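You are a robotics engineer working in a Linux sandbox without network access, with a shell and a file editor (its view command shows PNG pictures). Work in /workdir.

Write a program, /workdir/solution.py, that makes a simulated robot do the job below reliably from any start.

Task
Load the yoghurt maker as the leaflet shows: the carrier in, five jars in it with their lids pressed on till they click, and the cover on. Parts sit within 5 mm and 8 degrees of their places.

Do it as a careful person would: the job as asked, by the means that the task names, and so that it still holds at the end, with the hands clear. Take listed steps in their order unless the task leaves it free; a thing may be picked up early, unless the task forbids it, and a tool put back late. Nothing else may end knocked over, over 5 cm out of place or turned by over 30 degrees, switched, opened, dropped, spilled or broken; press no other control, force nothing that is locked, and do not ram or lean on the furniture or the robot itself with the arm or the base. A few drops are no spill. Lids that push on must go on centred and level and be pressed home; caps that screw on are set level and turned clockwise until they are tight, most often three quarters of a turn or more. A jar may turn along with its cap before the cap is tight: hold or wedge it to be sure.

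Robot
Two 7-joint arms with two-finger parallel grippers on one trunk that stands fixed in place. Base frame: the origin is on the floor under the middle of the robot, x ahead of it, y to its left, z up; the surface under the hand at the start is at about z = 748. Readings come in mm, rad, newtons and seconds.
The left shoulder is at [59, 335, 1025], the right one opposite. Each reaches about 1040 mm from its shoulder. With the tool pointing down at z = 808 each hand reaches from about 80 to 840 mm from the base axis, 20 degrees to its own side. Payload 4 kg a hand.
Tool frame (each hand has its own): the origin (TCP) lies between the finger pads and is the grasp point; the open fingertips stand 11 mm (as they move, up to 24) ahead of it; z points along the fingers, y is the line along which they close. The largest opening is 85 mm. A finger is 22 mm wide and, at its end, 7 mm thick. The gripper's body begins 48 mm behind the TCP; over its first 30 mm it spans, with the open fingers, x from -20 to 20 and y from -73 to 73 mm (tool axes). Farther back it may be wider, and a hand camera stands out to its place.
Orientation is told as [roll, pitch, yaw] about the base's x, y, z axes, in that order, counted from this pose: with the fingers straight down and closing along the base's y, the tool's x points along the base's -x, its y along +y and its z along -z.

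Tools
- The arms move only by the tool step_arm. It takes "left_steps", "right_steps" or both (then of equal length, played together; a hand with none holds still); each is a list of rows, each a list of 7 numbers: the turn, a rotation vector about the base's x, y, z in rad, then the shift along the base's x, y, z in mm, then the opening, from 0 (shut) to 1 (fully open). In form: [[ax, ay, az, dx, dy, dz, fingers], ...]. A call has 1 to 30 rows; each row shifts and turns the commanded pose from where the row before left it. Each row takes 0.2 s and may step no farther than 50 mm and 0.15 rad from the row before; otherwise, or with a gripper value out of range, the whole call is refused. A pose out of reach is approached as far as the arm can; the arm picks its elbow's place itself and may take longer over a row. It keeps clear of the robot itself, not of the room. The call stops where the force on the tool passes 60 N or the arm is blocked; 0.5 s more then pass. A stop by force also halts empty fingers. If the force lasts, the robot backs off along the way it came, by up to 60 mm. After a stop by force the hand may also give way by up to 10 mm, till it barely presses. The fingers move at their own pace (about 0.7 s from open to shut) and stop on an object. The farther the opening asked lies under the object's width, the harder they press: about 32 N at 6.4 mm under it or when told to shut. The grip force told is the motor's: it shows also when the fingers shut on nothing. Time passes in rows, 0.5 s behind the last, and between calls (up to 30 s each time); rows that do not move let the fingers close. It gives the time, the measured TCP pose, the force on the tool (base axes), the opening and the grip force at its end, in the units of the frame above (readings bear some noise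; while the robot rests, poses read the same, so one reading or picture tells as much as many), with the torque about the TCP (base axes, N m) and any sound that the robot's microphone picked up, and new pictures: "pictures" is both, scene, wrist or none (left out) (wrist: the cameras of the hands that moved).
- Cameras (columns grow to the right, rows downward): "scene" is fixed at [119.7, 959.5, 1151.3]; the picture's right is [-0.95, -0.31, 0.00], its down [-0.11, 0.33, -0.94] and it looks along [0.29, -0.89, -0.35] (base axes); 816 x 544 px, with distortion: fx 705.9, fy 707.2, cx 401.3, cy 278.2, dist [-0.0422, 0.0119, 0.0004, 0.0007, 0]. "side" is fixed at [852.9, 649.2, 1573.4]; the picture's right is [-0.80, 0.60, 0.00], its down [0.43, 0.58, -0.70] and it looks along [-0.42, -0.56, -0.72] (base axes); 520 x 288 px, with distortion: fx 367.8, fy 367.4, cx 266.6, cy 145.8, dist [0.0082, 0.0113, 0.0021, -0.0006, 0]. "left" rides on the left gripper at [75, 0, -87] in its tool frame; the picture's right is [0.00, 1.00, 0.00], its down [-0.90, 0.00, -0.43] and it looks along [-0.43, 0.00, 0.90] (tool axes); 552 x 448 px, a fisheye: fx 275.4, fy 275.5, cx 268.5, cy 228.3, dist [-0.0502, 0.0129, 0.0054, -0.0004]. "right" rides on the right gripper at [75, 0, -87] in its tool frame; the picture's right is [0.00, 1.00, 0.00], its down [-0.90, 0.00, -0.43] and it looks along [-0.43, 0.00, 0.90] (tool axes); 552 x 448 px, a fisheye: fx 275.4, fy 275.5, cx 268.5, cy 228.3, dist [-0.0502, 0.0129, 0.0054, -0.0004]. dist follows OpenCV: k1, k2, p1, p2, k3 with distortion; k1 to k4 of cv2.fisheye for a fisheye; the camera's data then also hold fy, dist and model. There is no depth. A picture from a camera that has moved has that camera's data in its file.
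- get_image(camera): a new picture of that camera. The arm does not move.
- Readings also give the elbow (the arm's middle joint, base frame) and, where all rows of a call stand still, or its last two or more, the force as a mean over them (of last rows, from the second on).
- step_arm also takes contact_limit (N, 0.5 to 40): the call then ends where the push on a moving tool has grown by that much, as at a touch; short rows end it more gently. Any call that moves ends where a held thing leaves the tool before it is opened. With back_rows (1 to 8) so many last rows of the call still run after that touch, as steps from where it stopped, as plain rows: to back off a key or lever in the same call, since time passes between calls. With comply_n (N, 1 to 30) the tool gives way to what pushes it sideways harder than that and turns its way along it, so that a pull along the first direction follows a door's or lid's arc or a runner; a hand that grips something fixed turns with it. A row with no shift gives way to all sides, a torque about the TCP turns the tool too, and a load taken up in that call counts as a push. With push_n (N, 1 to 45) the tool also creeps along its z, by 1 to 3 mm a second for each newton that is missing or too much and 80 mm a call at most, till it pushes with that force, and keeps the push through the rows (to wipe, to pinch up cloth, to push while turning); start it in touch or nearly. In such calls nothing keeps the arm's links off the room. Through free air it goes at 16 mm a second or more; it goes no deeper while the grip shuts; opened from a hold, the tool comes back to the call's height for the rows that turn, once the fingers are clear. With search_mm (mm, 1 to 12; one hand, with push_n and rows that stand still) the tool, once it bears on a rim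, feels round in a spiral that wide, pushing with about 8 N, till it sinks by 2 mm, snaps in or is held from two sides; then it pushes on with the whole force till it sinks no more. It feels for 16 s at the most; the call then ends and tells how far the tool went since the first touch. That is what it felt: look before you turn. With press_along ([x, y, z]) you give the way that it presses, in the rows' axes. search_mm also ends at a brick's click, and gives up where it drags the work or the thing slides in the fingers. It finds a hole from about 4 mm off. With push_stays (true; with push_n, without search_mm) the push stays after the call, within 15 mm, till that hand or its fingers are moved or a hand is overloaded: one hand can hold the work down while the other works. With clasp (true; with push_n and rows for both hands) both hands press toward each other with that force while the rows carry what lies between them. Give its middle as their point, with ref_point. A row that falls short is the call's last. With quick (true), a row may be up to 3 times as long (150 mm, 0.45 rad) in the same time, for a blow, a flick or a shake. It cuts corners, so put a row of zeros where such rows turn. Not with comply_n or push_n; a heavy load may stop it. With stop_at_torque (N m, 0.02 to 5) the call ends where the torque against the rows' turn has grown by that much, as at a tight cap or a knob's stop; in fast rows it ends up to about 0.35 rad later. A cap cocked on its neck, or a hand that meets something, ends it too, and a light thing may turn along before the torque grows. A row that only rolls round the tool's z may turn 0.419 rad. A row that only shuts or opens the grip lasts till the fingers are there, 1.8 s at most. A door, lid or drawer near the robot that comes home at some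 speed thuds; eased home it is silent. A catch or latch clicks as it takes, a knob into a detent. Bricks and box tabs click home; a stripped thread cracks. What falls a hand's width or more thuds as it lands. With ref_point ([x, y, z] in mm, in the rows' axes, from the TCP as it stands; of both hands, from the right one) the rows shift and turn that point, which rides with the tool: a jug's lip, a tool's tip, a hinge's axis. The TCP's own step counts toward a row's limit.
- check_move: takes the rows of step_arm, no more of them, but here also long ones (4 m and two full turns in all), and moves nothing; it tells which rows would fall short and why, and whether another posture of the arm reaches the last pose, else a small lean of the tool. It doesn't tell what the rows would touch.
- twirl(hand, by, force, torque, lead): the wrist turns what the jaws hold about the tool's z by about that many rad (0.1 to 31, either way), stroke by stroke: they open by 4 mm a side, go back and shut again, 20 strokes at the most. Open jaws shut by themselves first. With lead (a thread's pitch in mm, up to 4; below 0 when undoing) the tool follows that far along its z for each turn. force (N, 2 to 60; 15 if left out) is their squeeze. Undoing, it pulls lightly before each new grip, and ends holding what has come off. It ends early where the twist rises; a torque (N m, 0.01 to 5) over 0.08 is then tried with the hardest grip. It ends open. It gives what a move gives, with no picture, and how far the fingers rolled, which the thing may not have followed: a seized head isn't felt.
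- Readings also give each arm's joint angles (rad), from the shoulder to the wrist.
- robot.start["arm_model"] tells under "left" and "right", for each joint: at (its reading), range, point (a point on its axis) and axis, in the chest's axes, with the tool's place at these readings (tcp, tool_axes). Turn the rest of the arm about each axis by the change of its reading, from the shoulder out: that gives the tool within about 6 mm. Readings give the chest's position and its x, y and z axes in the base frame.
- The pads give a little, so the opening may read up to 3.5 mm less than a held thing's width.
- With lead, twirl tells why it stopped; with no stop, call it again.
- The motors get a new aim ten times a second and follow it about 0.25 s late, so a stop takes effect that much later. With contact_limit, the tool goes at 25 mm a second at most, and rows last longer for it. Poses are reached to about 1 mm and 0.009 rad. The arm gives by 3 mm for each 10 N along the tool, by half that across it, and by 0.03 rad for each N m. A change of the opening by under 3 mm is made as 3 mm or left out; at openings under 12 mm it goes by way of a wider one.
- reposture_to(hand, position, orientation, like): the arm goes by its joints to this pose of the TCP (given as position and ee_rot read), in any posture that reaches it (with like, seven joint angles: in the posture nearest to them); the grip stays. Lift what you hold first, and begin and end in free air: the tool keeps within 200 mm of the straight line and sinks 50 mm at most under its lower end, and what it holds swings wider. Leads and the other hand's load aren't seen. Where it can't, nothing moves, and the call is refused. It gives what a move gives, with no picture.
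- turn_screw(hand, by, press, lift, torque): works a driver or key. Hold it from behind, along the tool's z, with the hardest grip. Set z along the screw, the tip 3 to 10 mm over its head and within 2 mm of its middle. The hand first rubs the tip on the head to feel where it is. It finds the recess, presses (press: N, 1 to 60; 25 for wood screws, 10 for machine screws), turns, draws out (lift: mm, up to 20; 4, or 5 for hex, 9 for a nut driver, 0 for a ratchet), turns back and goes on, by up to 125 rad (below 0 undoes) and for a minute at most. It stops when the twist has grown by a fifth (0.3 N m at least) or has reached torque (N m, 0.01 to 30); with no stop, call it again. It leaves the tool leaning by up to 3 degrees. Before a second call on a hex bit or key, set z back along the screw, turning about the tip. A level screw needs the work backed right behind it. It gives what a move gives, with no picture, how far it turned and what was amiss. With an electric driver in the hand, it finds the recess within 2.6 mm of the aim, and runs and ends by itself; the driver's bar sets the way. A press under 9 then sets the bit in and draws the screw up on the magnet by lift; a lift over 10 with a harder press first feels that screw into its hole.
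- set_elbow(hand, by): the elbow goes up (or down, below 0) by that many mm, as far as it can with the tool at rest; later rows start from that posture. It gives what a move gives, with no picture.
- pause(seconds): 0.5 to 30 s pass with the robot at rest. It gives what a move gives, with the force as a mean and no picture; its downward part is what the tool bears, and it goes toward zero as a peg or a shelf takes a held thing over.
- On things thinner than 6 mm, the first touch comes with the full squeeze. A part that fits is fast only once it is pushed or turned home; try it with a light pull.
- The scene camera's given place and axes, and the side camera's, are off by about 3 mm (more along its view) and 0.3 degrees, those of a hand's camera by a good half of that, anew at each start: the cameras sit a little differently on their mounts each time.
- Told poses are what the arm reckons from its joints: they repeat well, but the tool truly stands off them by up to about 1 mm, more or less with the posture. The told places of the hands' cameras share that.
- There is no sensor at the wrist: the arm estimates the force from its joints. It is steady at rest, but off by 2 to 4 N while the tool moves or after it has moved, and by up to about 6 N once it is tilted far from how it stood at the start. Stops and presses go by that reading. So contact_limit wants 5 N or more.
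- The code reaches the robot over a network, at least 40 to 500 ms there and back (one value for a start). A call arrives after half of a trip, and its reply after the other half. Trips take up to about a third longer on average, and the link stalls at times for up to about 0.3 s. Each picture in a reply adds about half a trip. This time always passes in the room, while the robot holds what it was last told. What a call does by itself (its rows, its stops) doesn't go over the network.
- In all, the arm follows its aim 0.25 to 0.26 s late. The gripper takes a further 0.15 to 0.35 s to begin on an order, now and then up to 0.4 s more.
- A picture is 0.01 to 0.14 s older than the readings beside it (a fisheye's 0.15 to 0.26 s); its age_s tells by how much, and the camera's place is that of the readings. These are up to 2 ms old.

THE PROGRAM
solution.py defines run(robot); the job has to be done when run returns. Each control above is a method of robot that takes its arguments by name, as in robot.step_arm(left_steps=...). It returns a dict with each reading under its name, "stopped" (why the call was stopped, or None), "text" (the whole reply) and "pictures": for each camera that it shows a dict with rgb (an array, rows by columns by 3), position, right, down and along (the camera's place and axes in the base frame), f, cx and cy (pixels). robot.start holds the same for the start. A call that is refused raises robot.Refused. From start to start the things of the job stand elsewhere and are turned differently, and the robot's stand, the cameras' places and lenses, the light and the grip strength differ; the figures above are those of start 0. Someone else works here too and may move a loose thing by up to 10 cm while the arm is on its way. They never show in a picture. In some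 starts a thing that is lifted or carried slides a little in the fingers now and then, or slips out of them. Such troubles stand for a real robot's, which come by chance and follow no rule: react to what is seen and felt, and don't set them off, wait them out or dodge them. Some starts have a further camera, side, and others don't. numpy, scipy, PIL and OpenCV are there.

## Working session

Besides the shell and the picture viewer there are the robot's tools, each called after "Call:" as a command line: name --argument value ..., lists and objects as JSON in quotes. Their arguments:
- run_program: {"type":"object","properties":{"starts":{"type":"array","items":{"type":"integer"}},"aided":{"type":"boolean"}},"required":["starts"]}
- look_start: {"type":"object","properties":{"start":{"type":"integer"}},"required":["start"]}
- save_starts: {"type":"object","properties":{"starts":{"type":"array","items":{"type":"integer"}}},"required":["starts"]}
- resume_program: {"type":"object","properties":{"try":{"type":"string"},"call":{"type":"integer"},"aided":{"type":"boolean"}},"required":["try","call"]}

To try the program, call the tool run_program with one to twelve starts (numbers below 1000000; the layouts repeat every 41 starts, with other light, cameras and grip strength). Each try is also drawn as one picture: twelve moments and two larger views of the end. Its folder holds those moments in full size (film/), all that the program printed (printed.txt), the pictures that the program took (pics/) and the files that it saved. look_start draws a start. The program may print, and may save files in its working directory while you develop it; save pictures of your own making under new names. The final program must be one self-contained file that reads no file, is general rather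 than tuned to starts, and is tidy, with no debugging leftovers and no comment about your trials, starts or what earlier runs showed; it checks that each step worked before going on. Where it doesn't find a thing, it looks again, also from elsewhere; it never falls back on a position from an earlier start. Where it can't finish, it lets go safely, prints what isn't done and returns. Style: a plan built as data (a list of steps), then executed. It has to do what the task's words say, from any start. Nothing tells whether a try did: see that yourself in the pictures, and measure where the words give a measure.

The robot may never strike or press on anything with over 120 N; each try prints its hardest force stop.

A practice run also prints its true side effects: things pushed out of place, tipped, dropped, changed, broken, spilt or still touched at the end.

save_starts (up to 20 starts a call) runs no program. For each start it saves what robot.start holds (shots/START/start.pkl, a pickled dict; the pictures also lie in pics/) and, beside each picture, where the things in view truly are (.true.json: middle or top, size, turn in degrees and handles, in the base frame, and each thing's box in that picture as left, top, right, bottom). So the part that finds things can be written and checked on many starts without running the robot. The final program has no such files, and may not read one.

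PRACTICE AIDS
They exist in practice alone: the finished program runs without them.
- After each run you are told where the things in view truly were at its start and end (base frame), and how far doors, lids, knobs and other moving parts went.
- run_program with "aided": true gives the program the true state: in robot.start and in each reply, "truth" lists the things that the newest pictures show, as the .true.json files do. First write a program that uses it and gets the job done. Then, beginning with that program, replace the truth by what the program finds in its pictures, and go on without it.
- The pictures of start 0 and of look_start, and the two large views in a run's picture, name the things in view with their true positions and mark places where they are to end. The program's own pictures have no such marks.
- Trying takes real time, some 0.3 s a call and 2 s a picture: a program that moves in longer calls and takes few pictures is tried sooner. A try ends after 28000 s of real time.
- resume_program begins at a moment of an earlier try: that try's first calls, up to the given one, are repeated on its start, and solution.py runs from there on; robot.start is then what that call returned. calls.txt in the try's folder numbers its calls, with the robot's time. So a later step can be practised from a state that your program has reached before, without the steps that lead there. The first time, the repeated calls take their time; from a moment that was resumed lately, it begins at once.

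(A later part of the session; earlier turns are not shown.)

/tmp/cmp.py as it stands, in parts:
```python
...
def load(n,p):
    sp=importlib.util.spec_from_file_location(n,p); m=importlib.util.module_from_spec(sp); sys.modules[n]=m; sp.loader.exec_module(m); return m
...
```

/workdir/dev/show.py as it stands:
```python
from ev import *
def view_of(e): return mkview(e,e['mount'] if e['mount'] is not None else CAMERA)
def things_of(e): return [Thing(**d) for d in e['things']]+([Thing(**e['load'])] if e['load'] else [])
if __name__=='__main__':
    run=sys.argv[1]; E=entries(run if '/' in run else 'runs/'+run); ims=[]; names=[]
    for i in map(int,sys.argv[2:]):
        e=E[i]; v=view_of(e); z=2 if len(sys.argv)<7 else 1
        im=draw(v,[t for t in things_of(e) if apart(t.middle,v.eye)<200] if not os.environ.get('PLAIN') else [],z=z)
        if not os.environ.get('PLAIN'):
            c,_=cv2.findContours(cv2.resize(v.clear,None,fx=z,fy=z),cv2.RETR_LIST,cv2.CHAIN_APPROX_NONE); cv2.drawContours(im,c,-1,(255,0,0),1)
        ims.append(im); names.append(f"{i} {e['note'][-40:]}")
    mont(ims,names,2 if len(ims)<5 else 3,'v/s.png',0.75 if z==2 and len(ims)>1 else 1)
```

Call:
run_program --starts '[1001,1005,1009,1013,1017,1021,1026,1030,1034,1038,1043,1048]'

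```text
start 1001: the program ran to its end; ended at 785 s after 425 calls; force stops 0; side effects: none; picture: runs/018_start1001/film.png
truly, at the start (base frame, mm): yoghurt maker base middle [741.0, -98.0, 789.0], turned -90.0 degrees; jar carrier middle [746.0, -353.0, 785.0], turned -90.0 degrees; yoghurt jar middle [517.0, 349.0, 787.0], turned 115.0 degrees; yoghurt jar middle [654.0, 388.0, 774.0], turned -1.0 degrees; yoghurt jar middle [569.0, 108.0, 794.0], turned -90.0 degrees; yoghurt jar middle [569.0, 25.0, 794.0], turned -90.0 degrees; yoghurt jar middle [569.0, -58.0, 794.0], turned -90.0 degrees; maker cover middle [741.0, 167.0, 801.0], turned -90.0 degrees; yoghurt lid middle [569.0, -140.0, 767.0], turned -90.0 degrees; yoghurt lid middle [569.0, -223.0, 767.0], turned -90.0 degrees; yoghurt lid middle [569.0, -306.0, 767.0], turned -90.0 degrees; yoghurt lid middle [589.0, -431.0, 767.0], turned -72.0 degrees; yoghurt lid middle [612.0, -532.0, 764.0], turned 17.0 degrees; bamboo board middle [691.0, -98.0, 754.0], turned -90.0 degrees
truly, at the end (base frame, mm): yoghurt maker base middle [741.0, -98.0, 789.0], turned -90.0 degrees; jar carrier middle [742.0, -96.0, 827.0], turned -89.0 degrees; yoghurt jar middle [722.0, -37.0, 816.0], turned 34.0 degrees; yoghurt jar middle [679.0, -97.0, 816.0], turned -101.0 degrees; yoghurt jar middle [793.0, -133.0, 816.0], turned 175.0 degrees; yoghurt jar middle [724.0, -157.0, 816.0], turned -65.0 degrees; yoghurt jar middle [790.0, -58.0, 816.0], turned -66.0 degrees; maker cover middle [740.0, -98.0, 851.0], turned -113.0 degrees; yoghurt lid middle [722.0, -37.0, 848.0], turned -100.0 degrees; yoghurt lid middle [724.0, -157.0, 848.0], turned -77.0 degrees; yoghurt lid middle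 [790.0, -58.0, 848.0], turned -89.0 degrees; yoghurt lid middle [793.0, -133.0, 848.0], turned -58.0 degrees; yoghurt lid middle [679.0, -97.0, 848.0], turned 74.0 degrees

start 1005: the program ran to its end; ended at 672 s after 368 calls; force stops 0; side effects: none; picture: runs/018_start1005/film.png
truly, at the start (base frame, mm): yoghurt maker base middle [583.0, 90.0, 789.0], turned -90.0 degrees; jar carrier middle [593.0, -204.0, 785.0], turned 9.0 degrees; yoghurt jar middle [431.0, 495.0, 794.0], turned 94.0 degrees; yoghurt jar middle [411.0, 378.0, 794.0], turned -90.0 degrees; yoghurt jar middle [411.0, 295.0, 794.0], turned -90.0 degrees; yoghurt jar middle [411.0, 212.0, 794.0], turned -90.0 degrees; yoghurt jar middle [411.0, 129.0, 794.0], turned -90.0 degrees; maker cover middle [583.0, 355.0, 801.0], turned -90.0 degrees; yoghurt lid middle [412.0, 47.0, 767.0], turned -90.0 degrees; yoghurt lid middle [380.0, -43.0, 767.0], turned 82.0 degrees; yoghurt lid middle [412.0, -119.0, 767.0], turned -90.0 degrees; yoghurt lid middle [437.0, -202.0, 767.0], turned -88.0 degrees; yoghurt lid middle [413.0, -344.0, 764.0], turned -19.0 degrees; bamboo board middle [533.0, 90.0, 754.0], turned -90.0 degrees
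truly, at the end (base frame, mm): yoghurt maker base middle [583.0, 90.0, 789.0], turned -90.0 degrees; jar carrier middle [585.0, 89.0, 827.0], turned 53.0 degrees; yoghurt jar middle [634.0, 52.0, 816.0], turned 58.0 degrees; yoghurt jar middle [523.0, 90.0, 816.0], turned -30.0 degrees; yoghurt jar middle [566.0, 149.0, 816.0], turned 151.0 degrees; yoghurt jar middle [635.0, 125.0, 816.0], turned -138.0 degrees; yoghurt jar middle [565.0, 29.0, 816.0], turned -78.0 degrees; maker cover middle [583.0, 90.0, 851.0], turned -115.0 degrees; yoghurt lid middle [566.0, 149.0, 848.0], turned -162.0 degrees; yoghurt lid middle [634.0, 52.0, 848.0], turned 71.0 degrees; yoghurt lid middle [565.0, 29.0, 848.0], turned -6.0 degrees; yoghurt lid middle [635.0, 124.0, 849.0], turned 8.0 degrees; yoghurt lid middle [523.0, 89.0, 849.0], turned -4.0 degrees

start 1009: the program ran to its end; ended at 774 s after 396 calls; force stops 0; side effects: none; picture: runs/018_start1009/film.png
truly, at the start (base frame, mm): yoghurt maker base middle [693.0, 185.0, 789.0], turned -91.0 degrees; jar carrier middle [695.0, -70.0, 785.0], turned -91.0 degrees; yoghurt jar middle [561.0, 636.0, 787.0], turned -35.0 degrees; yoghurt jar middle [524.0, 476.0, 794.0], turned -91.0 degrees; yoghurt jar middle [523.0, 393.0, 794.0], turned -91.0 degrees; yoghurt jar middle [522.0, 310.0, 794.0], turned -91.0 degrees; yoghurt jar middle [522.0, 227.0, 794.0], turned -91.0 degrees; maker cover middle [696.0, 450.0, 801.0], turned -91.0 degrees; yoghurt lid middle [496.0, 149.0, 767.0], turned -105.0 degrees; yoghurt lid middle [530.0, 61.0, 767.0], turned 158.0 degrees; yoghurt lid middle [519.0, -21.0, 767.0], turned -91.0 degrees; yoghurt lid middle [536.0, -100.0, 767.0], turned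 -25.0 degrees; yoghurt lid middle [614.0, -231.0, 767.0], turned 149.0 degrees; bamboo board middle [643.0, 186.0, 754.0], turned -91.0 degrees
truly, at the end (base frame, mm): yoghurt maker base middle [693.0, 185.0, 789.0], turned -91.0 degrees; jar carrier middle [694.0, 184.0, 827.0], turned -91.0 degrees; yoghurt jar middle [632.0, 185.0, 816.0], turned -73.0 degrees; yoghurt jar middle [744.0, 148.0, 816.0], turned -164.0 degrees; yoghurt jar middle [744.0, 220.0, 816.0], turned -128.0 degrees; yoghurt jar middle [675.0, 124.0, 816.0], turned -91.0 degrees; yoghurt jar middle [677.0, 243.0, 816.0], turned -92.0 degrees; maker cover middle [693.0, 185.0, 851.0], turned -117.0 degrees; yoghurt lid middle [675.0, 124.0, 848.0], turned -94.0 degrees; yoghurt lid middle [744.0, 220.0, 848.0], turned 146.0 degrees; yoghurt lid middle [744.0, 148.0, 848.0], turned -92.0 degrees; yoghurt lid middle [677.0, 243.0, 848.0], turned -39.0 degrees; yoghurt lid middle [632.0, 185.0, 848.0], turned -165.0 degrees

start 1013: the program ran to its end; ended at 747 s after 423 calls; force stops 0; side effects: none; picture: runs/018_start1013/film.png
truly, at the start (base frame, mm): yoghurt maker base middle [736.0, 8.0, 789.0], turned -91.0 degrees; jar carrier middle [738.0, -247.0, 785.0], turned -91.0 degrees; yoghurt jar middle [547.0, 457.0, 788.0], turned -134.0 degrees; yoghurt jar middle [591.0, 368.0, 794.0], turned 179.0 degrees; yoghurt jar middle [646.0, 459.0, 787.0], turned -84.0 degrees; yoghurt jar middle [537.0, 175.0, 794.0], turned -6.0 degrees; yoghurt jar middle [565.0, 50.0, 794.0], turned -91.0 degrees; maker cover middle [753.0, 256.0, 801.0], turned 6.0 degrees; yoghurt lid middle [564.0, -32.0, 767.0], turned -91.0 degrees; yoghurt lid middle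 [563.0, -115.0, 767.0], turned -91.0 degrees; yoghurt lid middle [526.0, -235.0, 767.0], turned 99.0 degrees; yoghurt lid middle [564.0, -327.0, 767.0], turned -146.0 degrees; yoghurt lid middle [612.0, -436.0, 762.0], turned 111.0 degrees; bamboo board middle [686.0, 9.0, 754.0], turned -91.0 degrees
truly, at the end (base frame, mm): yoghurt maker base middle [736.0, 8.0, 789.0], turned -91.0 degrees; jar carrier middle [736.0, 9.0, 827.0], turned -91.0 degrees; yoghurt jar middle [676.0, 9.0, 816.0], turned 164.0 degrees; yoghurt jar middle [720.0, 69.0, 816.0], turned 117.0 degrees; yoghurt jar middle [715.0, -50.0, 816.0], turned -91.0 degrees; yoghurt jar middle [786.0, 44.0, 816.0], turned -20.0 degrees; yoghurt jar middle [785.0, -30.0, 816.0], turned -80.0 degrees; maker cover middle [737.0, 9.0, 851.0], turned -17.0 degrees; yoghurt lid middle [785.0, -30.0, 848.0], turned -56.0 degrees; yoghurt lid middle [786.0, 44.0, 848.0], turned -68.0 degrees; yoghurt lid middle [715.0, -50.0, 848.0], turned -167.0 degrees; yoghurt lid middle [720.0, 69.0, 848.0], turned -159.0 degrees; yoghurt lid middle [676.0, 9.0, 848.0], turned -153.0 degrees

start 1017: the program ran to its end; ended at 861 s after 396 calls; force stops 0; side effects: none; picture: runs/018_start1017/film.png
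truly, at the start (base frame, mm): yoghurt maker base middle [599.0, 64.0, 789.0], turned -89.0 degrees; jar carrier middle [607.0, -191.0, 785.0], turned -89.0 degrees; yoghurt jar middle [451.0, 547.0, 775.0], turned 174.0 degrees; yoghurt jar middle [381.0, 341.0, 794.0], turned 164.0 degrees; yoghurt jar middle [425.0, 268.0, 794.0], turned -89.0 degrees; yoghurt jar middle [426.0, 185.0, 794.0], turned -89.0 degrees; yoghurt jar middle [427.0, 102.0, 794.0], turned -89.0 degrees; maker cover middle [597.0, 329.0, 801.0], turned -89.0 degrees; yoghurt lid middle [411.0, 28.0, 767.0], turned -10.0 degrees; yoghurt lid middle [429.0, -63.0, 767.0], turned -89.0 degrees; yoghurt lid middle [430.0, -146.0, 767.0], turned -89.0 degrees; yoghurt lid middle [404.0, -301.0, 767.0], turned -34.0 degrees; yoghurt lid middle [507.0, -338.0, 767.0], turned 98.0 degrees; bamboo board middle [549.0, 63.0, 754.0], turned -89.0 degrees
truly, at the end (base frame, mm): yoghurt maker base middle [600.0, 64.0, 789.0], turned -89.0 degrees; jar carrier middle [600.0, 65.0, 827.0], turned -89.0 degrees; yoghurt jar middle [537.0, 64.0, 816.0], turned 63.0 degrees; yoghurt jar middle [580.0, 122.0, 816.0], turned 140.0 degrees; yoghurt jar middle [580.0, 5.0, 816.0], turned -136.0 degrees; yoghurt jar middle [650.0, 100.0, 816.0], turned 19.0 degrees; yoghurt jar middle [649.0, 29.0, 816.0], turned -53.0 degrees; maker cover middle [600.0, 64.0, 851.0], turned -112.0 degrees; yoghurt lid middle [580.0, 122.0, 848.0], turned 4.0 degrees; yoghurt lid middle [580.0, 5.0, 848.0], turned -112.0 degrees; yoghurt lid middle [649.0, 29.0, 848.0], turned -100.0 degrees; yoghurt lid middle [537.0, 64.0, 848.0], turned 122.0 degrees; yoghurt lid middle [650.0, 100.0, 848.0], turned 98.0 degrees

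start 1021: the program ran to its end; ended at 738 s after 395 calls; force stops 0; side effects: none; picture: runs/018_start1021/film.png
truly, at the start (base frame, mm): yoghurt maker base middle [696.0, -20.0, 789.0], turned -91.0 degrees; jar carrier middle [679.0, -291.0, 785.0], turned -9.0 degrees; yoghurt jar middle [484.0, 367.0, 794.0], turned 92.0 degrees; yoghurt jar middle [493.0, 287.0, 794.0], turned 21.0 degrees; yoghurt jar middle [527.0, 189.0, 794.0], turned -91.0 degrees; yoghurt jar middle [538.0, 101.0, 794.0], turned 124.0 degrees; yoghurt jar middle [525.0, 23.0, 794.0], turned -91.0 degrees; maker cover middle [699.0, 276.0, 801.0], turned -100.0 degrees; yoghurt lid middle [523.0, -59.0, 767.0], turned -91.0 degrees; yoghurt lid middle [467.0, -391.0, 767.0], turned 46.0 degrees; yoghurt lid middle [521.0, -225.0, 767.0], turned -91.0 degrees; yoghurt lid middle [520.0, -308.0, 767.0], turned -91.0 degrees; yoghurt lid middle [529.0, -531.0, 755.0], turned 174.0 degrees; bamboo board middle [646.0, -19.0, 754.0], turned -91.0 degrees
truly, at the end (base frame, mm): yoghurt maker base middle [696.0, -20.0, 789.0], turned -91.0 degrees; jar carrier middle [698.0, -18.0, 827.0], turned -17.0 degrees; yoghurt jar middle [637.0, -18.0, 816.0], turned 57.0 degrees; yoghurt jar middle [680.0, -78.0, 816.0], turned 21.0 degrees; yoghurt jar middle [746.0, 20.0, 816.0], turned -139.0 degrees; yoghurt jar middle [750.0, -55.0, 816.0], turned 111.0 degrees; yoghurt jar middle [678.0, 41.0, 816.0], turned -127.0 degrees; maker cover middle [696.0, -19.0, 851.0], turned -114.0 degrees; yoghurt lid middle [678.0, 41.0, 848.0], turned -44.0 degrees; yoghurt lid middle [637.0, -18.0, 848.0], turned 140.0 degrees; yoghurt lid middle [750.0, -55.0,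 848.0], turned -79.0 degrees; yoghurt lid middle [746.0, 20.0, 848.0], turned -56.0 degrees; yoghurt lid middle [680.0, -78.0, 848.0], turned -138.0 degrees

start 1026: the program ran to its end; ended at 780 s after 370 calls; force stops 0; side effects: none; picture: runs/018_start1026/film.png
truly, at the start (base frame, mm): yoghurt maker base middle [639.0, 98.0, 789.0], turned -92.0 degrees; jar carrier middle [658.0, -185.0, 785.0], turned 87.0 degrees; yoghurt jar middle [492.0, 553.0, 787.0], turned 67.0 degrees; yoghurt jar middle [475.0, 392.0, 794.0], turned -92.0 degrees; yoghurt jar middle [473.0, 309.0, 794.0], turned -92.0 degrees; yoghurt jar middle [471.0, 226.0, 794.0], turned -92.0 degrees; yoghurt jar middle [468.0, 143.0, 794.0], turned -92.0 degrees; maker cover middle [646.0, 363.0, 801.0], turned -92.0 degrees; yoghurt lid middle [466.0, 61.0, 767.0], turned -92.0 degrees; yoghurt lid middle [464.0, -22.0, 767.0], turned -92.0 degrees; yoghurt lid middle [461.0, -105.0, 767.0], turned -92.0 degrees; yoghurt lid middle [435.0, -198.0, 767.0], turned -48.0 degrees; yoghurt lid middle [479.0, -297.0, 767.0], turned 75.0 degrees; bamboo board middle [589.0, 100.0, 754.0], turned -92.0 degrees
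truly, at the end (base frame, mm): yoghurt maker base middle [639.0, 98.0, 789.0], turned -92.0 degrees; jar carrier middle [640.0, 99.0, 827.0], turned 125.0 degrees; yoghurt jar middle [577.0, 100.0, 816.0], turned 120.0 degrees; yoghurt jar middle [690.0, 133.0, 816.0], turned -21.0 degrees; yoghurt jar middle [620.0, 40.0, 816.0], turned -93.0 degrees; yoghurt jar middle [622.0, 158.0, 816.0], turned -94.0 degrees; yoghurt jar middle [690.0, 60.0, 816.0], turned -93.0 degrees; maker cover middle [638.0, 98.0, 851.0], turned -118.0 degrees; yoghurt lid middle [577.0, 100.0, 848.0], turned -105.0 degrees; yoghurt lid middle [620.0, 40.0, 848.0], turned -105.0 degrees; yoghurt lid middle [690.0, 133.0, 848.0], turned -68.0 degrees; yoghurt lid middle [690.0, 60.0, 848.0], turned 47.0 degrees; yoghurt lid middle [622.0, 158.0, 848.0], turned 99.0 degrees

start 1030: the program ran to its end; ended at 895 s after 424 calls; force stops 0; side effects: none; picture: runs/018_start1030/film.png
truly, at the start (base frame, mm): yoghurt maker base middle [597.0, -11.0, 789.0], turned -90.0 degrees; jar carrier middle [600.0, -266.0, 785.0], turned -90.0 degrees; yoghurt jar middle [441.0, 454.0, 782.0], turned -49.0 degrees; yoghurt jar middle [427.0, 279.0, 794.0], turned -90.0 degrees; yoghurt jar middle [434.0, 200.0, 794.0], turned 115.0 degrees; yoghurt jar middle [426.0, 113.0, 794.0], turned -90.0 degrees; yoghurt jar middle [444.0, 39.0, 794.0], turned -90.0 degrees; maker cover middle [599.0, 254.0, 801.0], turned -90.0 degrees; yoghurt lid middle [378.0, -51.0, 767.0], turned 75.0 degrees; yoghurt lid middle [424.0, -135.0, 767.0], turned -90.0 degrees; yoghurt lid middle [424.0, -218.0, 767.0], turned -90.0 degrees; yoghurt lid middle [381.0, -317.0, 767.0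], turned 84.0 degrees; yoghurt lid middle [461.0, -446.0, 763.0], turned -117.0 degrees; bamboo board middle [547.0, -11.0, 754.0], turned -90.0 degrees
truly, at the end (base frame, mm): yoghurt maker base middle [597.0, -11.0, 789.0], turned -90.0 degrees; jar carrier middle [598.0, -12.0, 827.0], turned -90.0 degrees; yoghurt jar middle [648.0, -47.0, 816.0], turned -73.0 degrees; yoghurt jar middle [536.0, -12.0, 816.0], turned -174.0 degrees; yoghurt jar middle [578.0, -72.0, 816.0], turned 115.0 degrees; yoghurt jar middle [648.0, 26.0, 816.0], turned -126.0 degrees; yoghurt jar middle [578.0, 49.0, 816.0], turned -155.0 degrees; maker cover middle [597.0, -11.0, 851.0], turned -116.0 degrees; yoghurt lid middle [578.0, 49.0, 848.0], turned 40.0 degrees; yoghurt lid middle [648.0, -47.0, 848.0], turned -102.0 degrees; yoghurt lid middle [648.0, 26.0, 848.0], turned -19.0 degrees; yoghurt lid middle [578.0, -72.0, 848.0], turned 69.0 degrees; yoghurt lid middle [536.0, -12.0, 848.0], turned 46.0 degrees

start 1034: the program ran to its end; ended at 804 s after 440 calls; force stops 0; side effects: none; picture: runs/018_start1034/film.png
truly, at the start (base frame, mm): yoghurt maker base middle [740.0, 90.0, 789.0], turned -90.0 degrees; jar carrier middle [759.0, -190.0, 785.0], turned -92.0 degrees; yoghurt jar middle [630.0, 569.0, 774.0], turned 3.0 degrees; yoghurt jar middle [574.0, 319.0, 794.0], turned 3.0 degrees; yoghurt jar middle [537.0, 552.0, 782.0], turned -76.0 degrees; yoghurt jar middle [590.0, 222.0, 794.0], turned 98.0 degrees; yoghurt jar middle [568.0, 130.0, 794.0], turned -90.0 degrees; maker cover middle [740.0, 355.0, 801.0], turned -90.0 degrees; yoghurt lid middle [568.0, 48.0, 767.0], turned -90.0 degrees; yoghurt lid middle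 [568.0, -35.0, 767.0], turned -90.0 degrees; yoghurt lid middle [568.0, -118.0, 767.0], turned -90.0 degrees; yoghurt lid middle [528.0, -281.0, 767.0], turned -96.0 degrees; yoghurt lid middle [628.0, -338.0, 765.0], turned 10.0 degrees; bamboo board middle [690.0, 90.0, 754.0], turned -90.0 degrees
truly, at the end (base frame, mm): yoghurt maker base middle [740.0, 90.0, 789.0], turned -90.0 degrees; jar carrier middle [740.0, 90.0, 827.0], turned -90.0 degrees; yoghurt jar middle [678.0, 90.0, 816.0], turned -91.0 degrees; yoghurt jar middle [721.0, 149.0, 816.0], turned -80.0 degrees; yoghurt jar middle [788.0, 54.0, 816.0], turned -101.0 degrees; yoghurt jar middle [721.0, 30.0, 816.0], turned 110.0 degrees; yoghurt jar middle [790.0, 128.0, 816.0], turned -125.0 degrees; maker cover middle [740.0, 90.0, 851.0], turned -112.0 degrees; yoghurt lid middle [790.0, 128.0, 848.0], turned -113.0 degrees; yoghurt lid middle [721.0, 30.0, 848.0], turned -52.0 degrees; yoghurt lid middle [788.0, 54.0, 848.0], turned -51.0 degrees; yoghurt lid middle [721.0, 149.0, 848.0], turned -107.0 degrees; yoghurt lid middle [678.0, 90.0, 848.0], turned 97.0 degrees
lid 1 pressed on: the lid is not where it was
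lid 5 pressed on: it slipped out of the fingers

start 1038: the program ran to its end; ended at 782 s after 367 calls; force stops 0; side effects: none; picture: runs/018_start1038/film.png
truly, at the start (base frame, mm): yoghurt maker base middle [599.0, 92.0, 789.0], turned -91.0 degrees; jar carrier middle [601.0, -163.0, 785.0], turned -91.0 degrees; yoghurt jar middle [433.0, 393.0, 794.0], turned -106.0 degrees; yoghurt jar middle [510.0, 575.0, 774.0], turned -175.0 degrees; yoghurt jar middle [406.0, 311.0, 794.0], turned 166.0 degrees; yoghurt jar middle [390.0, 233.0, 794.0], turned 9.0 degrees; yoghurt jar middle [427.0, 134.0, 794.0], turned -91.0 degrees; maker cover middle [602.0, 357.0, 801.0], turned -91.0 degrees; yoghurt lid middle [426.0, 52.0, 767.0], turned -91.0 degrees; yoghurt lid middle [402.0, -74.0, 767.0], turned -87.0 degrees; yoghurt lid middle [541.0, -307.0, 767.0], turned 99.0 degrees; yoghurt lid middle [411.0, -372.0, 755.0], turned -150.0 degrees; yoghurt lid middle [452.0, -256.0, 767.0], turned 116.0 degrees; bamboo board middle [549.0, 92.0, 754.0], turned -91.0 degrees; yoghurt maker leaflet middle [867.0, 69.0, 881.0], turned -89.0 degrees
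truly, at the end (base frame, mm): yoghurt maker base middle [599.0, 92.0, 789.0], turned -91.0 degrees; jar carrier middle [599.0, 91.0, 827.0], turned -90.0 degrees; yoghurt jar middle [648.0, 127.0, 816.0], turned -119.0 degrees; yoghurt jar middle [537.0, 92.0, 816.0], turned -166.0 degrees; yoghurt jar middle [580.0, 150.0, 816.0], turned 179.0 degrees; yoghurt jar middle [579.0, 32.0, 816.0], turned -50.0 degrees; yoghurt jar middle [648.0, 55.0, 816.0], turned -53.0 degrees; maker cover middle [599.0, 92.0, 851.0], turned -118.0 degrees; yoghurt lid middle [580.0, 150.0, 848.0], turned -161.0 degrees; yoghurt lid middle [648.0, 55.0, 848.0], turned -5.0 degrees; yoghurt lid middle [648.0, 127.0, 848.0], turned 88.0 degrees; yoghurt lid middle [537.0, 92.0, 848.0], turned -136.0 degrees; yoghurt lid middle [579.0, 32.0, 848.0], turned 153.0 degrees

start 1043: the program ran to its end; ended at 777 s after 366 calls; force stops 0; side effects: none; picture: runs/018_start1043/film.png
truly, at the start (base frame, mm): yoghurt maker base middle [708.0, 133.0, 789.0], turned -86.0 degrees; jar carrier middle [718.0, -293.0, 785.0], turned -59.0 degrees; yoghurt jar middle [506.0, 552.0, 782.0], turned -96.0 degrees; yoghurt jar middle [520.0, 358.0, 794.0], turned -89.0 degrees; yoghurt jar middle [522.0, 275.0, 794.0], turned -89.0 degrees; yoghurt jar middle [524.0, 192.0, 794.0], turned -89.0 degrees; yoghurt jar middle [526.0, 109.0, 794.0], turned -89.0 degrees; maker cover middle [706.0, 402.0, 801.0], turned -98.0 degrees; yoghurt lid middle [744.0, -97.0, 767.0], turned -131.0 degrees; yoghurt lid middle [530.0, -56.0, 767.0], turned -89.0 degrees; yoghurt lid middle [532.0, -139.0, 767.0], turned -89.0 degrees; yoghurt lid middle [488.0, 21.0, 767.0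], turned 6.0 degrees; yoghurt lid middle [509.0, -323.0, 767.0], turned -162.0 degrees; bamboo board middle [649.0, 72.0, 754.0], turned -89.0 degrees
truly, at the end (base frame, mm): yoghurt maker base middle [708.0, 133.0, 789.0], turned -86.0 degrees; jar carrier middle [708.0, 134.0, 827.0], turned -14.0 degrees; yoghurt jar middle [646.0, 130.0, 816.0], turned 148.0 degrees; yoghurt jar middle [686.0, 190.0, 816.0], turned -167.0 degrees; yoghurt jar middle [691.0, 73.0, 816.0], turned -72.0 degrees; yoghurt jar middle [754.0, 174.0, 816.0], turned -72.0 degrees; yoghurt jar middle [759.0, 101.0, 816.0], turned -48.0 degrees; maker cover middle [707.0, 133.0, 851.0], turned -119.0 degrees; yoghurt lid middle [759.0, 101.0, 848.0], turned -66.0 degrees; yoghurt lid middle [691.0, 73.0, 848.0], turned -84.0 degrees; yoghurt lid middle [686.0, 190.0, 848.0], turned -24.0 degrees; yoghurt lid middle [646.0, 130.0, 848.0], turned -50.0 degrees; yoghurt lid middle [754.0, 174.0, 848.0], turned -157.0 degrees

start 1048: the program ran to its end; ended at 745 s after 341 calls; force stops 0; side effects: none; picture: runs/018_start1048/film.png
truly, at the start (base frame, mm): yoghurt maker base middle [540.0, 90.0, 789.0], turned -90.0 degrees; jar carrier middle [547.0, -282.0, 785.0], turned -168.0 degrees; yoghurt jar middle [355.0, 470.0, 794.0], turned -157.0 degrees; yoghurt jar middle [343.0, 558.0, 782.0], turned 117.0 degrees; yoghurt jar middle [351.0, 306.0, 794.0], turned 101.0 degrees; yoghurt jar middle [361.0, 153.0, 794.0], turned -96.0 degrees; yoghurt jar middle [341.0, 41.0, 794.0], turned -75.0 degrees; maker cover middle [550.0, 453.0, 801.0], turned 107.0 degrees; yoghurt lid middle [514.0, -81.0, 767.0], turned -48.0 degrees; yoghurt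 lid middle [368.0, -35.0, 767.0], turned -90.0 degrees; yoghurt lid middle [368.0, -118.0, 767.0], turned -90.0 degrees; yoghurt lid middle [606.0, -78.0, 767.0], turned 98.0 degrees; yoghurt lid middle [369.0, -262.0, 767.0], turned -19.0 degrees; bamboo board middle [490.0, 90.0, 754.0], turned -90.0 degrees; yoghurt maker leaflet middle [825.0, 115.0, 881.0], turned -87.0 degrees
truly, at the end (base frame, mm): yoghurt maker base middle [540.0, 90.0, 789.0], turned -90.0 degrees; jar carrier middle [540.0, 91.0, 827.0], turned -162.0 degrees; yoghurt jar middle [521.0, 149.0, 816.0], turned -168.0 degrees; yoghurt jar middle [591.0, 54.0, 816.0], turned 93.0 degrees; yoghurt jar middle [478.0, 91.0, 816.0], turned 18.0 degrees; yoghurt jar middle [589.0, 127.0, 816.0], turned -132.0 degrees; yoghurt jar middle [521.0, 32.0, 816.0], turned -87.0 degrees; maker cover middle [540.0, 90.0, 851.0], turned 69.0 degrees; yoghurt lid middle [589.0, 127.0, 848.0], turned -24.0 degrees; yoghurt lid middle [521.0, 32.0, 848.0], turned -126.0 degrees; yoghurt lid middle [591.0, 54.0, 848.0], turned -127.0 degrees; yoghurt lid middle [521.0, 149.0, 848.0], turned 14.0 degrees; yoghurt lid middle [478.0, 91.0, 849.0], turned -31.0 degrees
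```

```bash
cd /workdir && ls runs/018_start1034; cat runs/018_start1034/printed.txt | cut -c1-300; head -5 runs/018_start1034/calls.txt | cut -c1-250; for d in runs/018_*; do echo $d $(grep -c -i snap $d/calls.txt) $(grep -c -i thud $d/calls.txt) $(cmp $d/solution.py solution.py && echo same); done
```

```text
calls.txt
film
film.png
pics
printed.txt
solution.py
lid 1 pressed on: the lid is not where it was
lid 5 pressed on: it slipped out of the fingers
1 8.6 s reposture_to
2 16.7 s reposture_to
3 18.8 s step_arm
4 18.9 s get_image
5 21.5 s step_arm
runs/018_start1001 0 0 same
runs/018_start1005 0 0 same
runs/018_start1009 0 0 same
runs/018_start1013 0 0 same
runs/018_start1017 0 0 same
runs/018_start1021 0 0 same
runs/018_start1026 0 0 same
runs/018_start1030 0 0 same
runs/018_start1034 0 0 same
runs/018_start1038 0 0 same
runs/018_start1043 0 0 same
runs/018_start1048 0 0 same
```

View /workdir/runs/018_start1034/film.png

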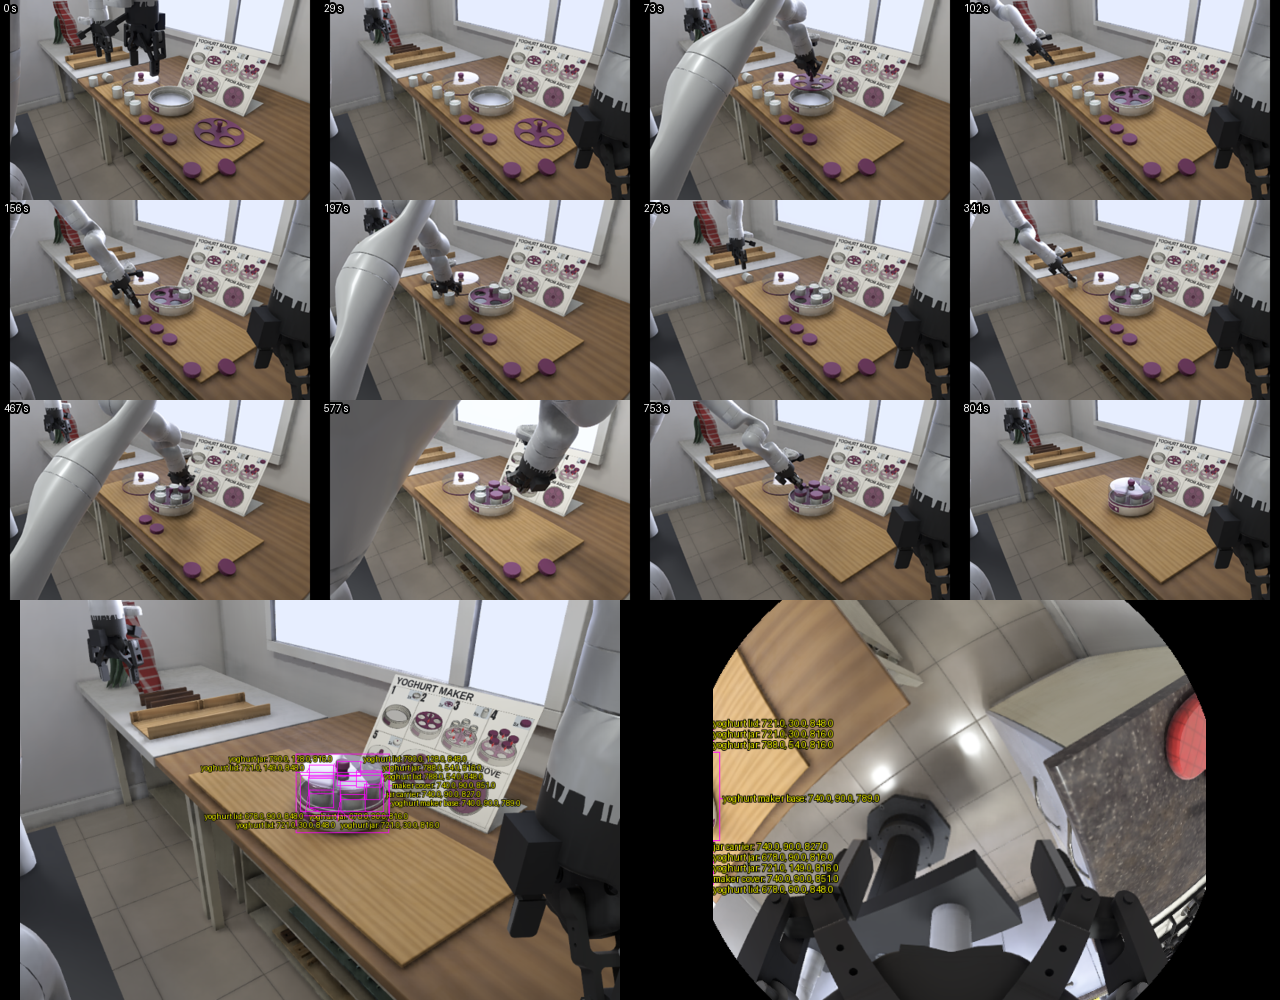

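```bash
cd /workdir && cat > dev/judge.py <<'E'
import numpy as np,sys
# start: base x y yaw | carrier x y z yaw | jars x y z *5 | cover x y z | lids x y z *5
def judge(line):
    n,b,c,j,v,l=[np.array(p.split(),float) for p in line.split('|')]
    j=j.reshape(5,3); l=l.reshape(5,3); a=np.radians(b[2]-90+72*np.arange(5))
    P=b[:2]+62*np.stack([np.cos(a),np.sin(a)],1)
    def off(q,z):
        d=np.linalg.norm(q[:,None,:2]-P,axis=2); assert len(set(d.argmin(1)))==5
        return np.hypot(d.min(1),q[:,2]-z).max()
    r=dict(carrier=np.linalg.norm(c[:3]-[*b[:2],827]),turn=abs((c[3]-b[2]+36)%72-36),jar=off(j,816),lid=off(l,848),cover=np.linalg.norm(v-[*b[:2],851]))
    ok=r['turn']<=8 and all(r[k]<=5 for k in r if k!='turn')
    print(int(n[0]),'OK' if ok else 'FAIL',' '.join(f'{k} {x:.1f}' for k,x in r.items()))
for line in sys.stdin:
    if line.strip(): judge(line)
E
python3 dev/judge.py <<'E'
1001|741 -98 -90|742 -96 827 -89|722 -37 816 679 -97 816 793 -133 816 724 -157 816 790 -58 816|740 -98 851|722 -37 848 724 -157 848 790 -58 848 793 -133 848 679 -97 848
1005|583 90 -90|585 89 827 53|634 52 816 523 90 816 566 149 816 635 125 816 565 29 816|583 90 851|566 149 848 634 52 848 565 29 848 635 124 849 523 89 849
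1009|693 185 -91|694 184 827 -91|632 185 816 744 148 816 744 220 816 675 124 816 677 243 816|693 185 851|675 124 848 744 220 848 744 148 848 677 243 848 632 185 848
1013|736 8 -91|736 9 827 -91|676 9 816 720 69 816 715 -50 816 786 44 816 785 -30 816|737 9 851|785 -30 848 786 44 848 715 -50 848 720 69 848 676 9 848
1017|600 64 -89|600 65 827 -89|537 64 816 580 122 816 580 5 816 650 100 816 649 29 816|600 64 851|580 122 848 580 5 848 649 29 848 537 64 848 650 100 848
1021|696 -20 -91|698 -18 827 -17|637 -18 816 680 -78 816 746 20 816 750 -55 816 678 41 816|696 -19 851|678 41 848 637 -18 848 750 -55 848 746 20 848 680 -78 848
1026|639 98 -92|640 99 827 125|577 100 816 690 133 816 620 40 816 622 158 816 690 60 816|638 98 851|577 100 848 620 40 848 690 133 848 690 60 848 622 158 848
1030|597 -11 -90|598 -12 827 -90|648 -47 816 536 -12 816 578 -72 816 648 26 816 578 49 816|597 -11 851|578 49 848 648 -47 848 648 26 848 578 -72 848 536 -12 848
1034|740 90 -90|740 90 827 -90|678 90 816 721 149 816 788 54 816 721 30 816 790 128 816|740 90 851|790 128 848 721 30 848 788 54 848 721 149 848 678 90 848
1038|599 92 -91|599 91 827 -90|648 127 816 537 92 816 580 150 816 579 32 816 648 55 816|599 92 851|580 150 848 648 55 848 648 127 848 537 92 848 579 32 848
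1043|708 133 -86|708 134 827 -14|646 130 816 686 190 816 691 73 816 754 174 816 759 101 816|707 133 851|759 101 848 691 73 848 686 190 848 646 130 848 754 174 848
1048|540 90 -90|540 91 827 -162|521 149 816 591 54 816 478 91 816 589 127 816 521 32 816|540 90 851|589 127 848 521 32 848 591 54 848 521 149 848 478 91 849
E
grep -l "Not done" runs/018_*/printed.txt; ls runs/018_start1034/film; python3 - <<'E'
import cv2,glob,numpy as np
ims=[]
for d in sorted(glob.glob('/workdir/runs/018_*')):
    f=sorted(glob.glob(d+'/film/*'))[-1]; im=cv2.imread(f); im=cv2.resize(im,(480,320),interpolation=cv2.INTER_AREA)
    cv2.putText(im,d[-4:],(5,20),0,.7,(0,255,255),2); ims.append(im)
cv2.imwrite('/workdir/v/ends018.png',np.vstack([np.hstack(ims[i:i+3]) for i in range(0,12,3)]))
E
```

```text
1001 OK carrier 2.2 turn 1.0 jar 3.7 lid 3.7 cover 1.0
1005 OK carrier 2.2 turn 1.0 jar 2.3 lid 3.2 cover 0.0
1009 OK carrier 1.4 turn 0.0 jar 3.2 lid 3.2 cover 0.0
1013 OK carrier 1.0 turn 0.0 jar 2.7 lid 2.7 cover 1.4
1017 OK carrier 1.0 turn 0.0 jar 1.9 lid 1.9 cover 0.0
1021 FAIL carrier 2.8 turn 2.0 jar 5.0 lid 5.0 cover 1.0
1026 OK carrier 1.4 turn 1.0 jar 2.2 lid 2.2 cover 1.0
1030 OK carrier 1.4 turn 0.0 jar 2.0 lid 2.0 cover 0.0
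1034 OK carrier 0.0 turn 0.0 jar 2.2 lid 2.2 cover 0.0
1038 OK carrier 1.0 turn 1.0 jar 1.9 lid 1.9 cover 0.0
1043 OK carrier 1.0 turn 0.0 jar 2.0 lid 2.0 cover 1.0
1048 OK carrier 1.0 turn 0.0 jar 1.3 lid 1.4 cover 0.0
00_0s.png
01_29s.png
02_73s.png
03_102s.png
04_156s.png
05_197s.png
06_273s.png
07_341s.png
08_467s.png
09_577s.png
10_753s.png
11_804s.png
```

View /workdir/v/ends018.png

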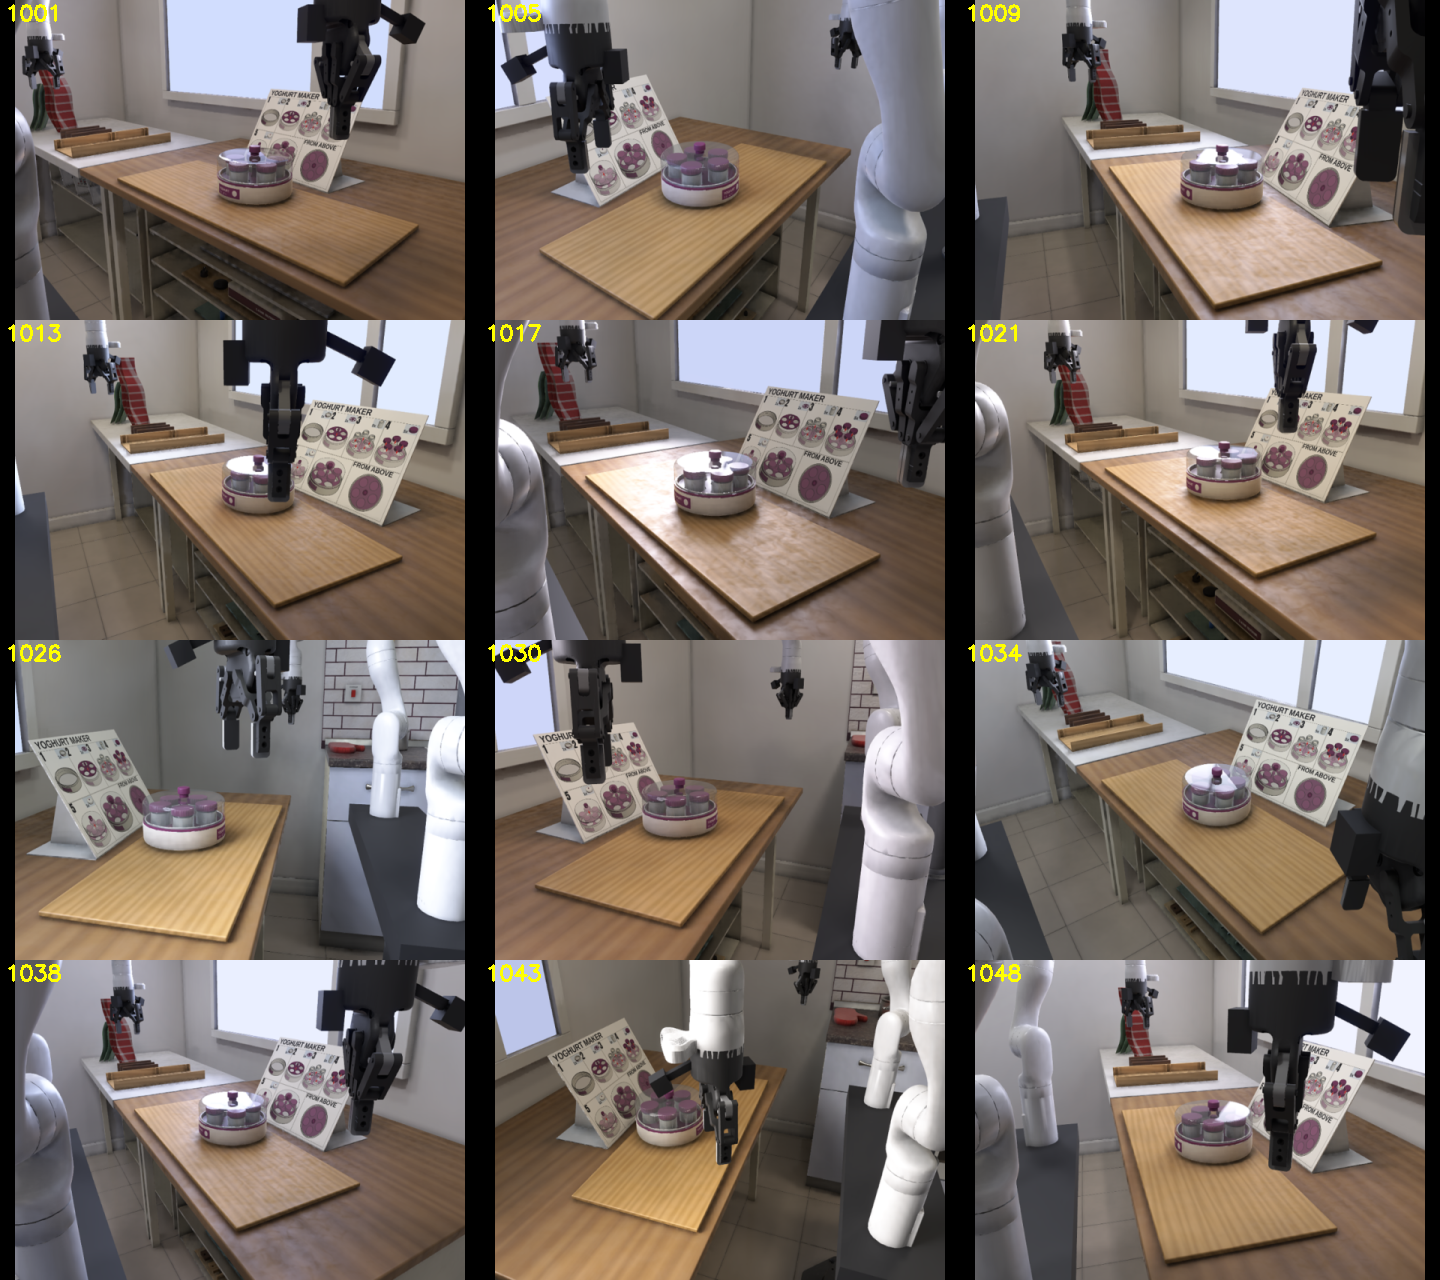

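```bash
cd /workdir && cat dev/ends.py | head -30; cat dev/data.py; python3 - <<'E'
import pickle
L=pickle.load(open('runs/017_start84/log.pkl','rb'))
print(L[-1]['truth'][:3]); print(L[-1].keys())
E
grep -B1 -A32 "STEP carrier" runs/017_start86/dev.txt | cut -c1-150
```

```text
from show import *
ims=[];names=[]
for a in sys.argv[1:]:
    E=entries('runs/'+a); S=[e for e in E if 'scan' in e['note']][-18:]
    t=[t for t in truths(S) if kind_of(t)=='base'][0]; c=np.array(t['centre'])
    v=min([view_of(e) for e in S],key=lambda v:apart(v.eye,c)); ims.append(draw(v,[],z=2,box=(c,150))); names.append(a)
mont(ims,names,4,'v/s.png',0.65)
import pickle,glob,cv2,os,numpy as np
def entries(run):
    L=pickle.load(open(f'{run}/log.pkl','rb')); files={}
    for e in L:
        c=e['cam']
        if c not in files: files[c]=sorted(glob.glob(f'{run}/pics/*_{c}.png'),key=lambda f:int(os.path.basename(f).split('_')[0]))
        e['file']=files[c].pop(0)
    return L
def rgb(e): return cv2.imread(e['file'])[:,:,::-1].copy()
[{'name': 'yoghurt maker base', 'centre': [606.0, 44.0, 789.0], 'size': [216.0, 216.0, 58.0], 'yaw': -90.0, 'tilt': 0, 'foot_top_z': [760.0, 818.0]}, {'name': 'jar carrier', 'centre': [608.0, 45.0, 827.0], 'size': [194.0, 194.0, 50.0], 'yaw': 128.0, 'tilt': 0, 'foot_top_z': [802.0, 852.0]}, {'name': 'yoghurt jar', 'centre': [544.0, 44.0, 816.0], 'size': [54.0, 54.0, 68.0], 'yaw': 43.0, 'tilt': 0, 'foot_top_z': [782.0, 850.0]}]
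dict_keys(['cam', 'pic', 'state', 'truth', 'note', 'call', 'mount', 'load', 'things'])
  label err [1.1 1.0 0.0] tilt 0/0 yaw 1.0
STEP carrier in #21
    #22 t47 step r n8  [400.5 -264.7 1040.2] F[-1 1 -0] gap 85.1 q[-1.1 0.0 -1.1 1.9 -0.2 1.1 0.9]  
    #23 t50 repo r n0  [399.8 -560.1 1039.9] F[-0 0 0] gap 85.1 q[-0.6 0.3 -0.0 1.6 0.0 1.3 0.0]  
    #24 t54 step r n17  [670.5 48.1 889.5] F[0 1 -0] gap 85.1 q[0.3 0.9 -0.4 1.2 0.4 0.7 -0.1]  
  fit confirm<load base pic13 s0.96 moved [-2.0 -2.1 -1.8] err [-1.0 -1.1 -1.8] tilt 0/0 yaw 1.1
 take carrier right lean 26 take 5 give 39 merit 14.4 from [696 -239 760] to [691 65 802]
    #26 t57 step r n8  [690.6 -239.1 906.8] F[-1 2 -1] gap 85.1 q[0.0 0.6 -0.2 1.6 0.3 0.5 -0.3]  
  fit confirm<take carrier pic14 s0.90 moved [-1.5 2.0 -1.3] err [-0.9 -0.6 -1.3] tilt 0/0 yaw 0.2
    #28 t58 step r n1  [690.7 -238.9 906.7] F[-1 2 -1] gap 35.6 q[0.0 0.6 -0.2 1.6 0.3 0.5 -0.3]  
    #29 t59 step r n2  [689.1 -237.2 907.3] F[-1 1 -0] gap 35.6 q[0.0 0.6 -0.2 1.6 0.3 0.5 -0.3]  
    #30 t64 step r n20 {'contact_limit': 10} [689.1 -237.0 809.1] F[0 1 0] gap 35.6 q[0.1 0.8 -0.1 1.6 0.4 0.3 -0.4]  
  fit confirm<take carrier pic15 s0.91 moved [0.0 0.2 -0.8] err [-0.9 -0.4 -0.8] tilt 0/0 yaw 0.3
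    #32 t65 step r n2  [689.3 -237.2 809.5] F[-0 1 0] gap 35.6 q[0.1 0.8 -0.1 1.7 0.4 0.3 -0.4]  
    #33 t66 step r n1  [689.2 -236.6 809.4] F[-1 2 0] gap 19.6 q[0.1 0.8 -0.1 1.6 0.4 0.3 -0.4]  
    #34 t68 step r n6  [689.0 -236.3 934.3] F[-1 1 -1] gap 19.6 q[0.0 0.6 -0.3 1.5 0.3 0.6 -0.3]  
 seat
    #35 t70 step r n11  [687.3 61.2 935.6] F[-1 1 -1] gap 19.6 q[0.3 0.9 -0.4 1.1 0.4 0.8 -0.1]  
    #36 t73 step r n11 {'contact_limit': 10} [686.8 61.2 884.4] F[1 1 -1] gap 19.6 q[0.3 0.9 -0.4 1.1 0.4 0.7 -0.1]  
    #37 t74 step r n2  [687.0 61.2 884.7] F[1 1 -1] gap 19.6 q[0.3 0.9 -0.4 1.1 0.4 0.7 -0.1]  
    #38 t79 step r n22 {'contact_limit': 7} [687.8 61.9 851.1] F[-2 1 2] gap 19.6 q[0.3 0.9 -0.4 1.2 0.4 0.6 -0.1] stopped in row 20 (right hand): CON
    #39 t80 step r n5 {'contact_limit': 7} [687.8 61.6 851.1] F[-2 0 1] gap 19.6 q[0.3 0.9 -0.4 1.2 0.4 0.6 -0.1] stopped in row 5 (right hand): CONTA
  let go at [692.0 64.8 801.7]
    #40 t81 step r n1  [687.9 61.5 851.0] F[-1 0 0] gap 28.3 q[0.3 0.9 -0.4 1.2 0.4 0.6 -0.1]  
    #41 t82 step r n3  [687.7 61.0 903.0] F[-1 1 0] gap 28.3 q[0.3 0.9 -0.4 1.1 0.4 0.7 -0.1]  
    #42 t84 step r n1  [686.9 61.1 902.4] F[-1 0 1] gap 85.1 q[0.3 0.9 -0.4 1.1 0.4 0.7 -0.1]  
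    #43 t85 step r n2  [669.9 45.8 890.9] F[-1 1 0] gap 85.1 q[0.3 0.9 -0.4 1.2 0.4 0.7 -0.1]  
  fit confirm<load carrier pic16 s0.78 moved [0.5 -1.3 -1.9] err [-1.4 -2.4 -1.9] tilt 0/0 yaw 0.7
STEP jar 1 in #44
    #45 t88 step r n9  [534.0 -257.0 1040.0] F[-1 1 1] gap 85.1 q[-0.7 0.3 -0.9 1.8 -0.0 0.8 0.6]  
    #46 t91 repo r n0  [399.9 -560.0 1040.3] F[-0 0 1] gap 85.1 q[-0.6 0.3 -0.0 1.6 0.0 1.3 0.0]  
    #47 t94 step l n15  [716.1 40.3 889.6] F[1 1 1] gap 85.1 q[0.3 0.8 -0.3 1.2 0.4 0.7 -0.3]  
  fit confirm<load carrier pic17 s0.78 moved [0.3 2.4 -1.5] err [-1.1 0.0 -1.5] tilt 0/0 yaw 0.6
 take jar left lean 26 take -12 give -21 merit 14.4 from [519 101 760] to [744 32 782]
```

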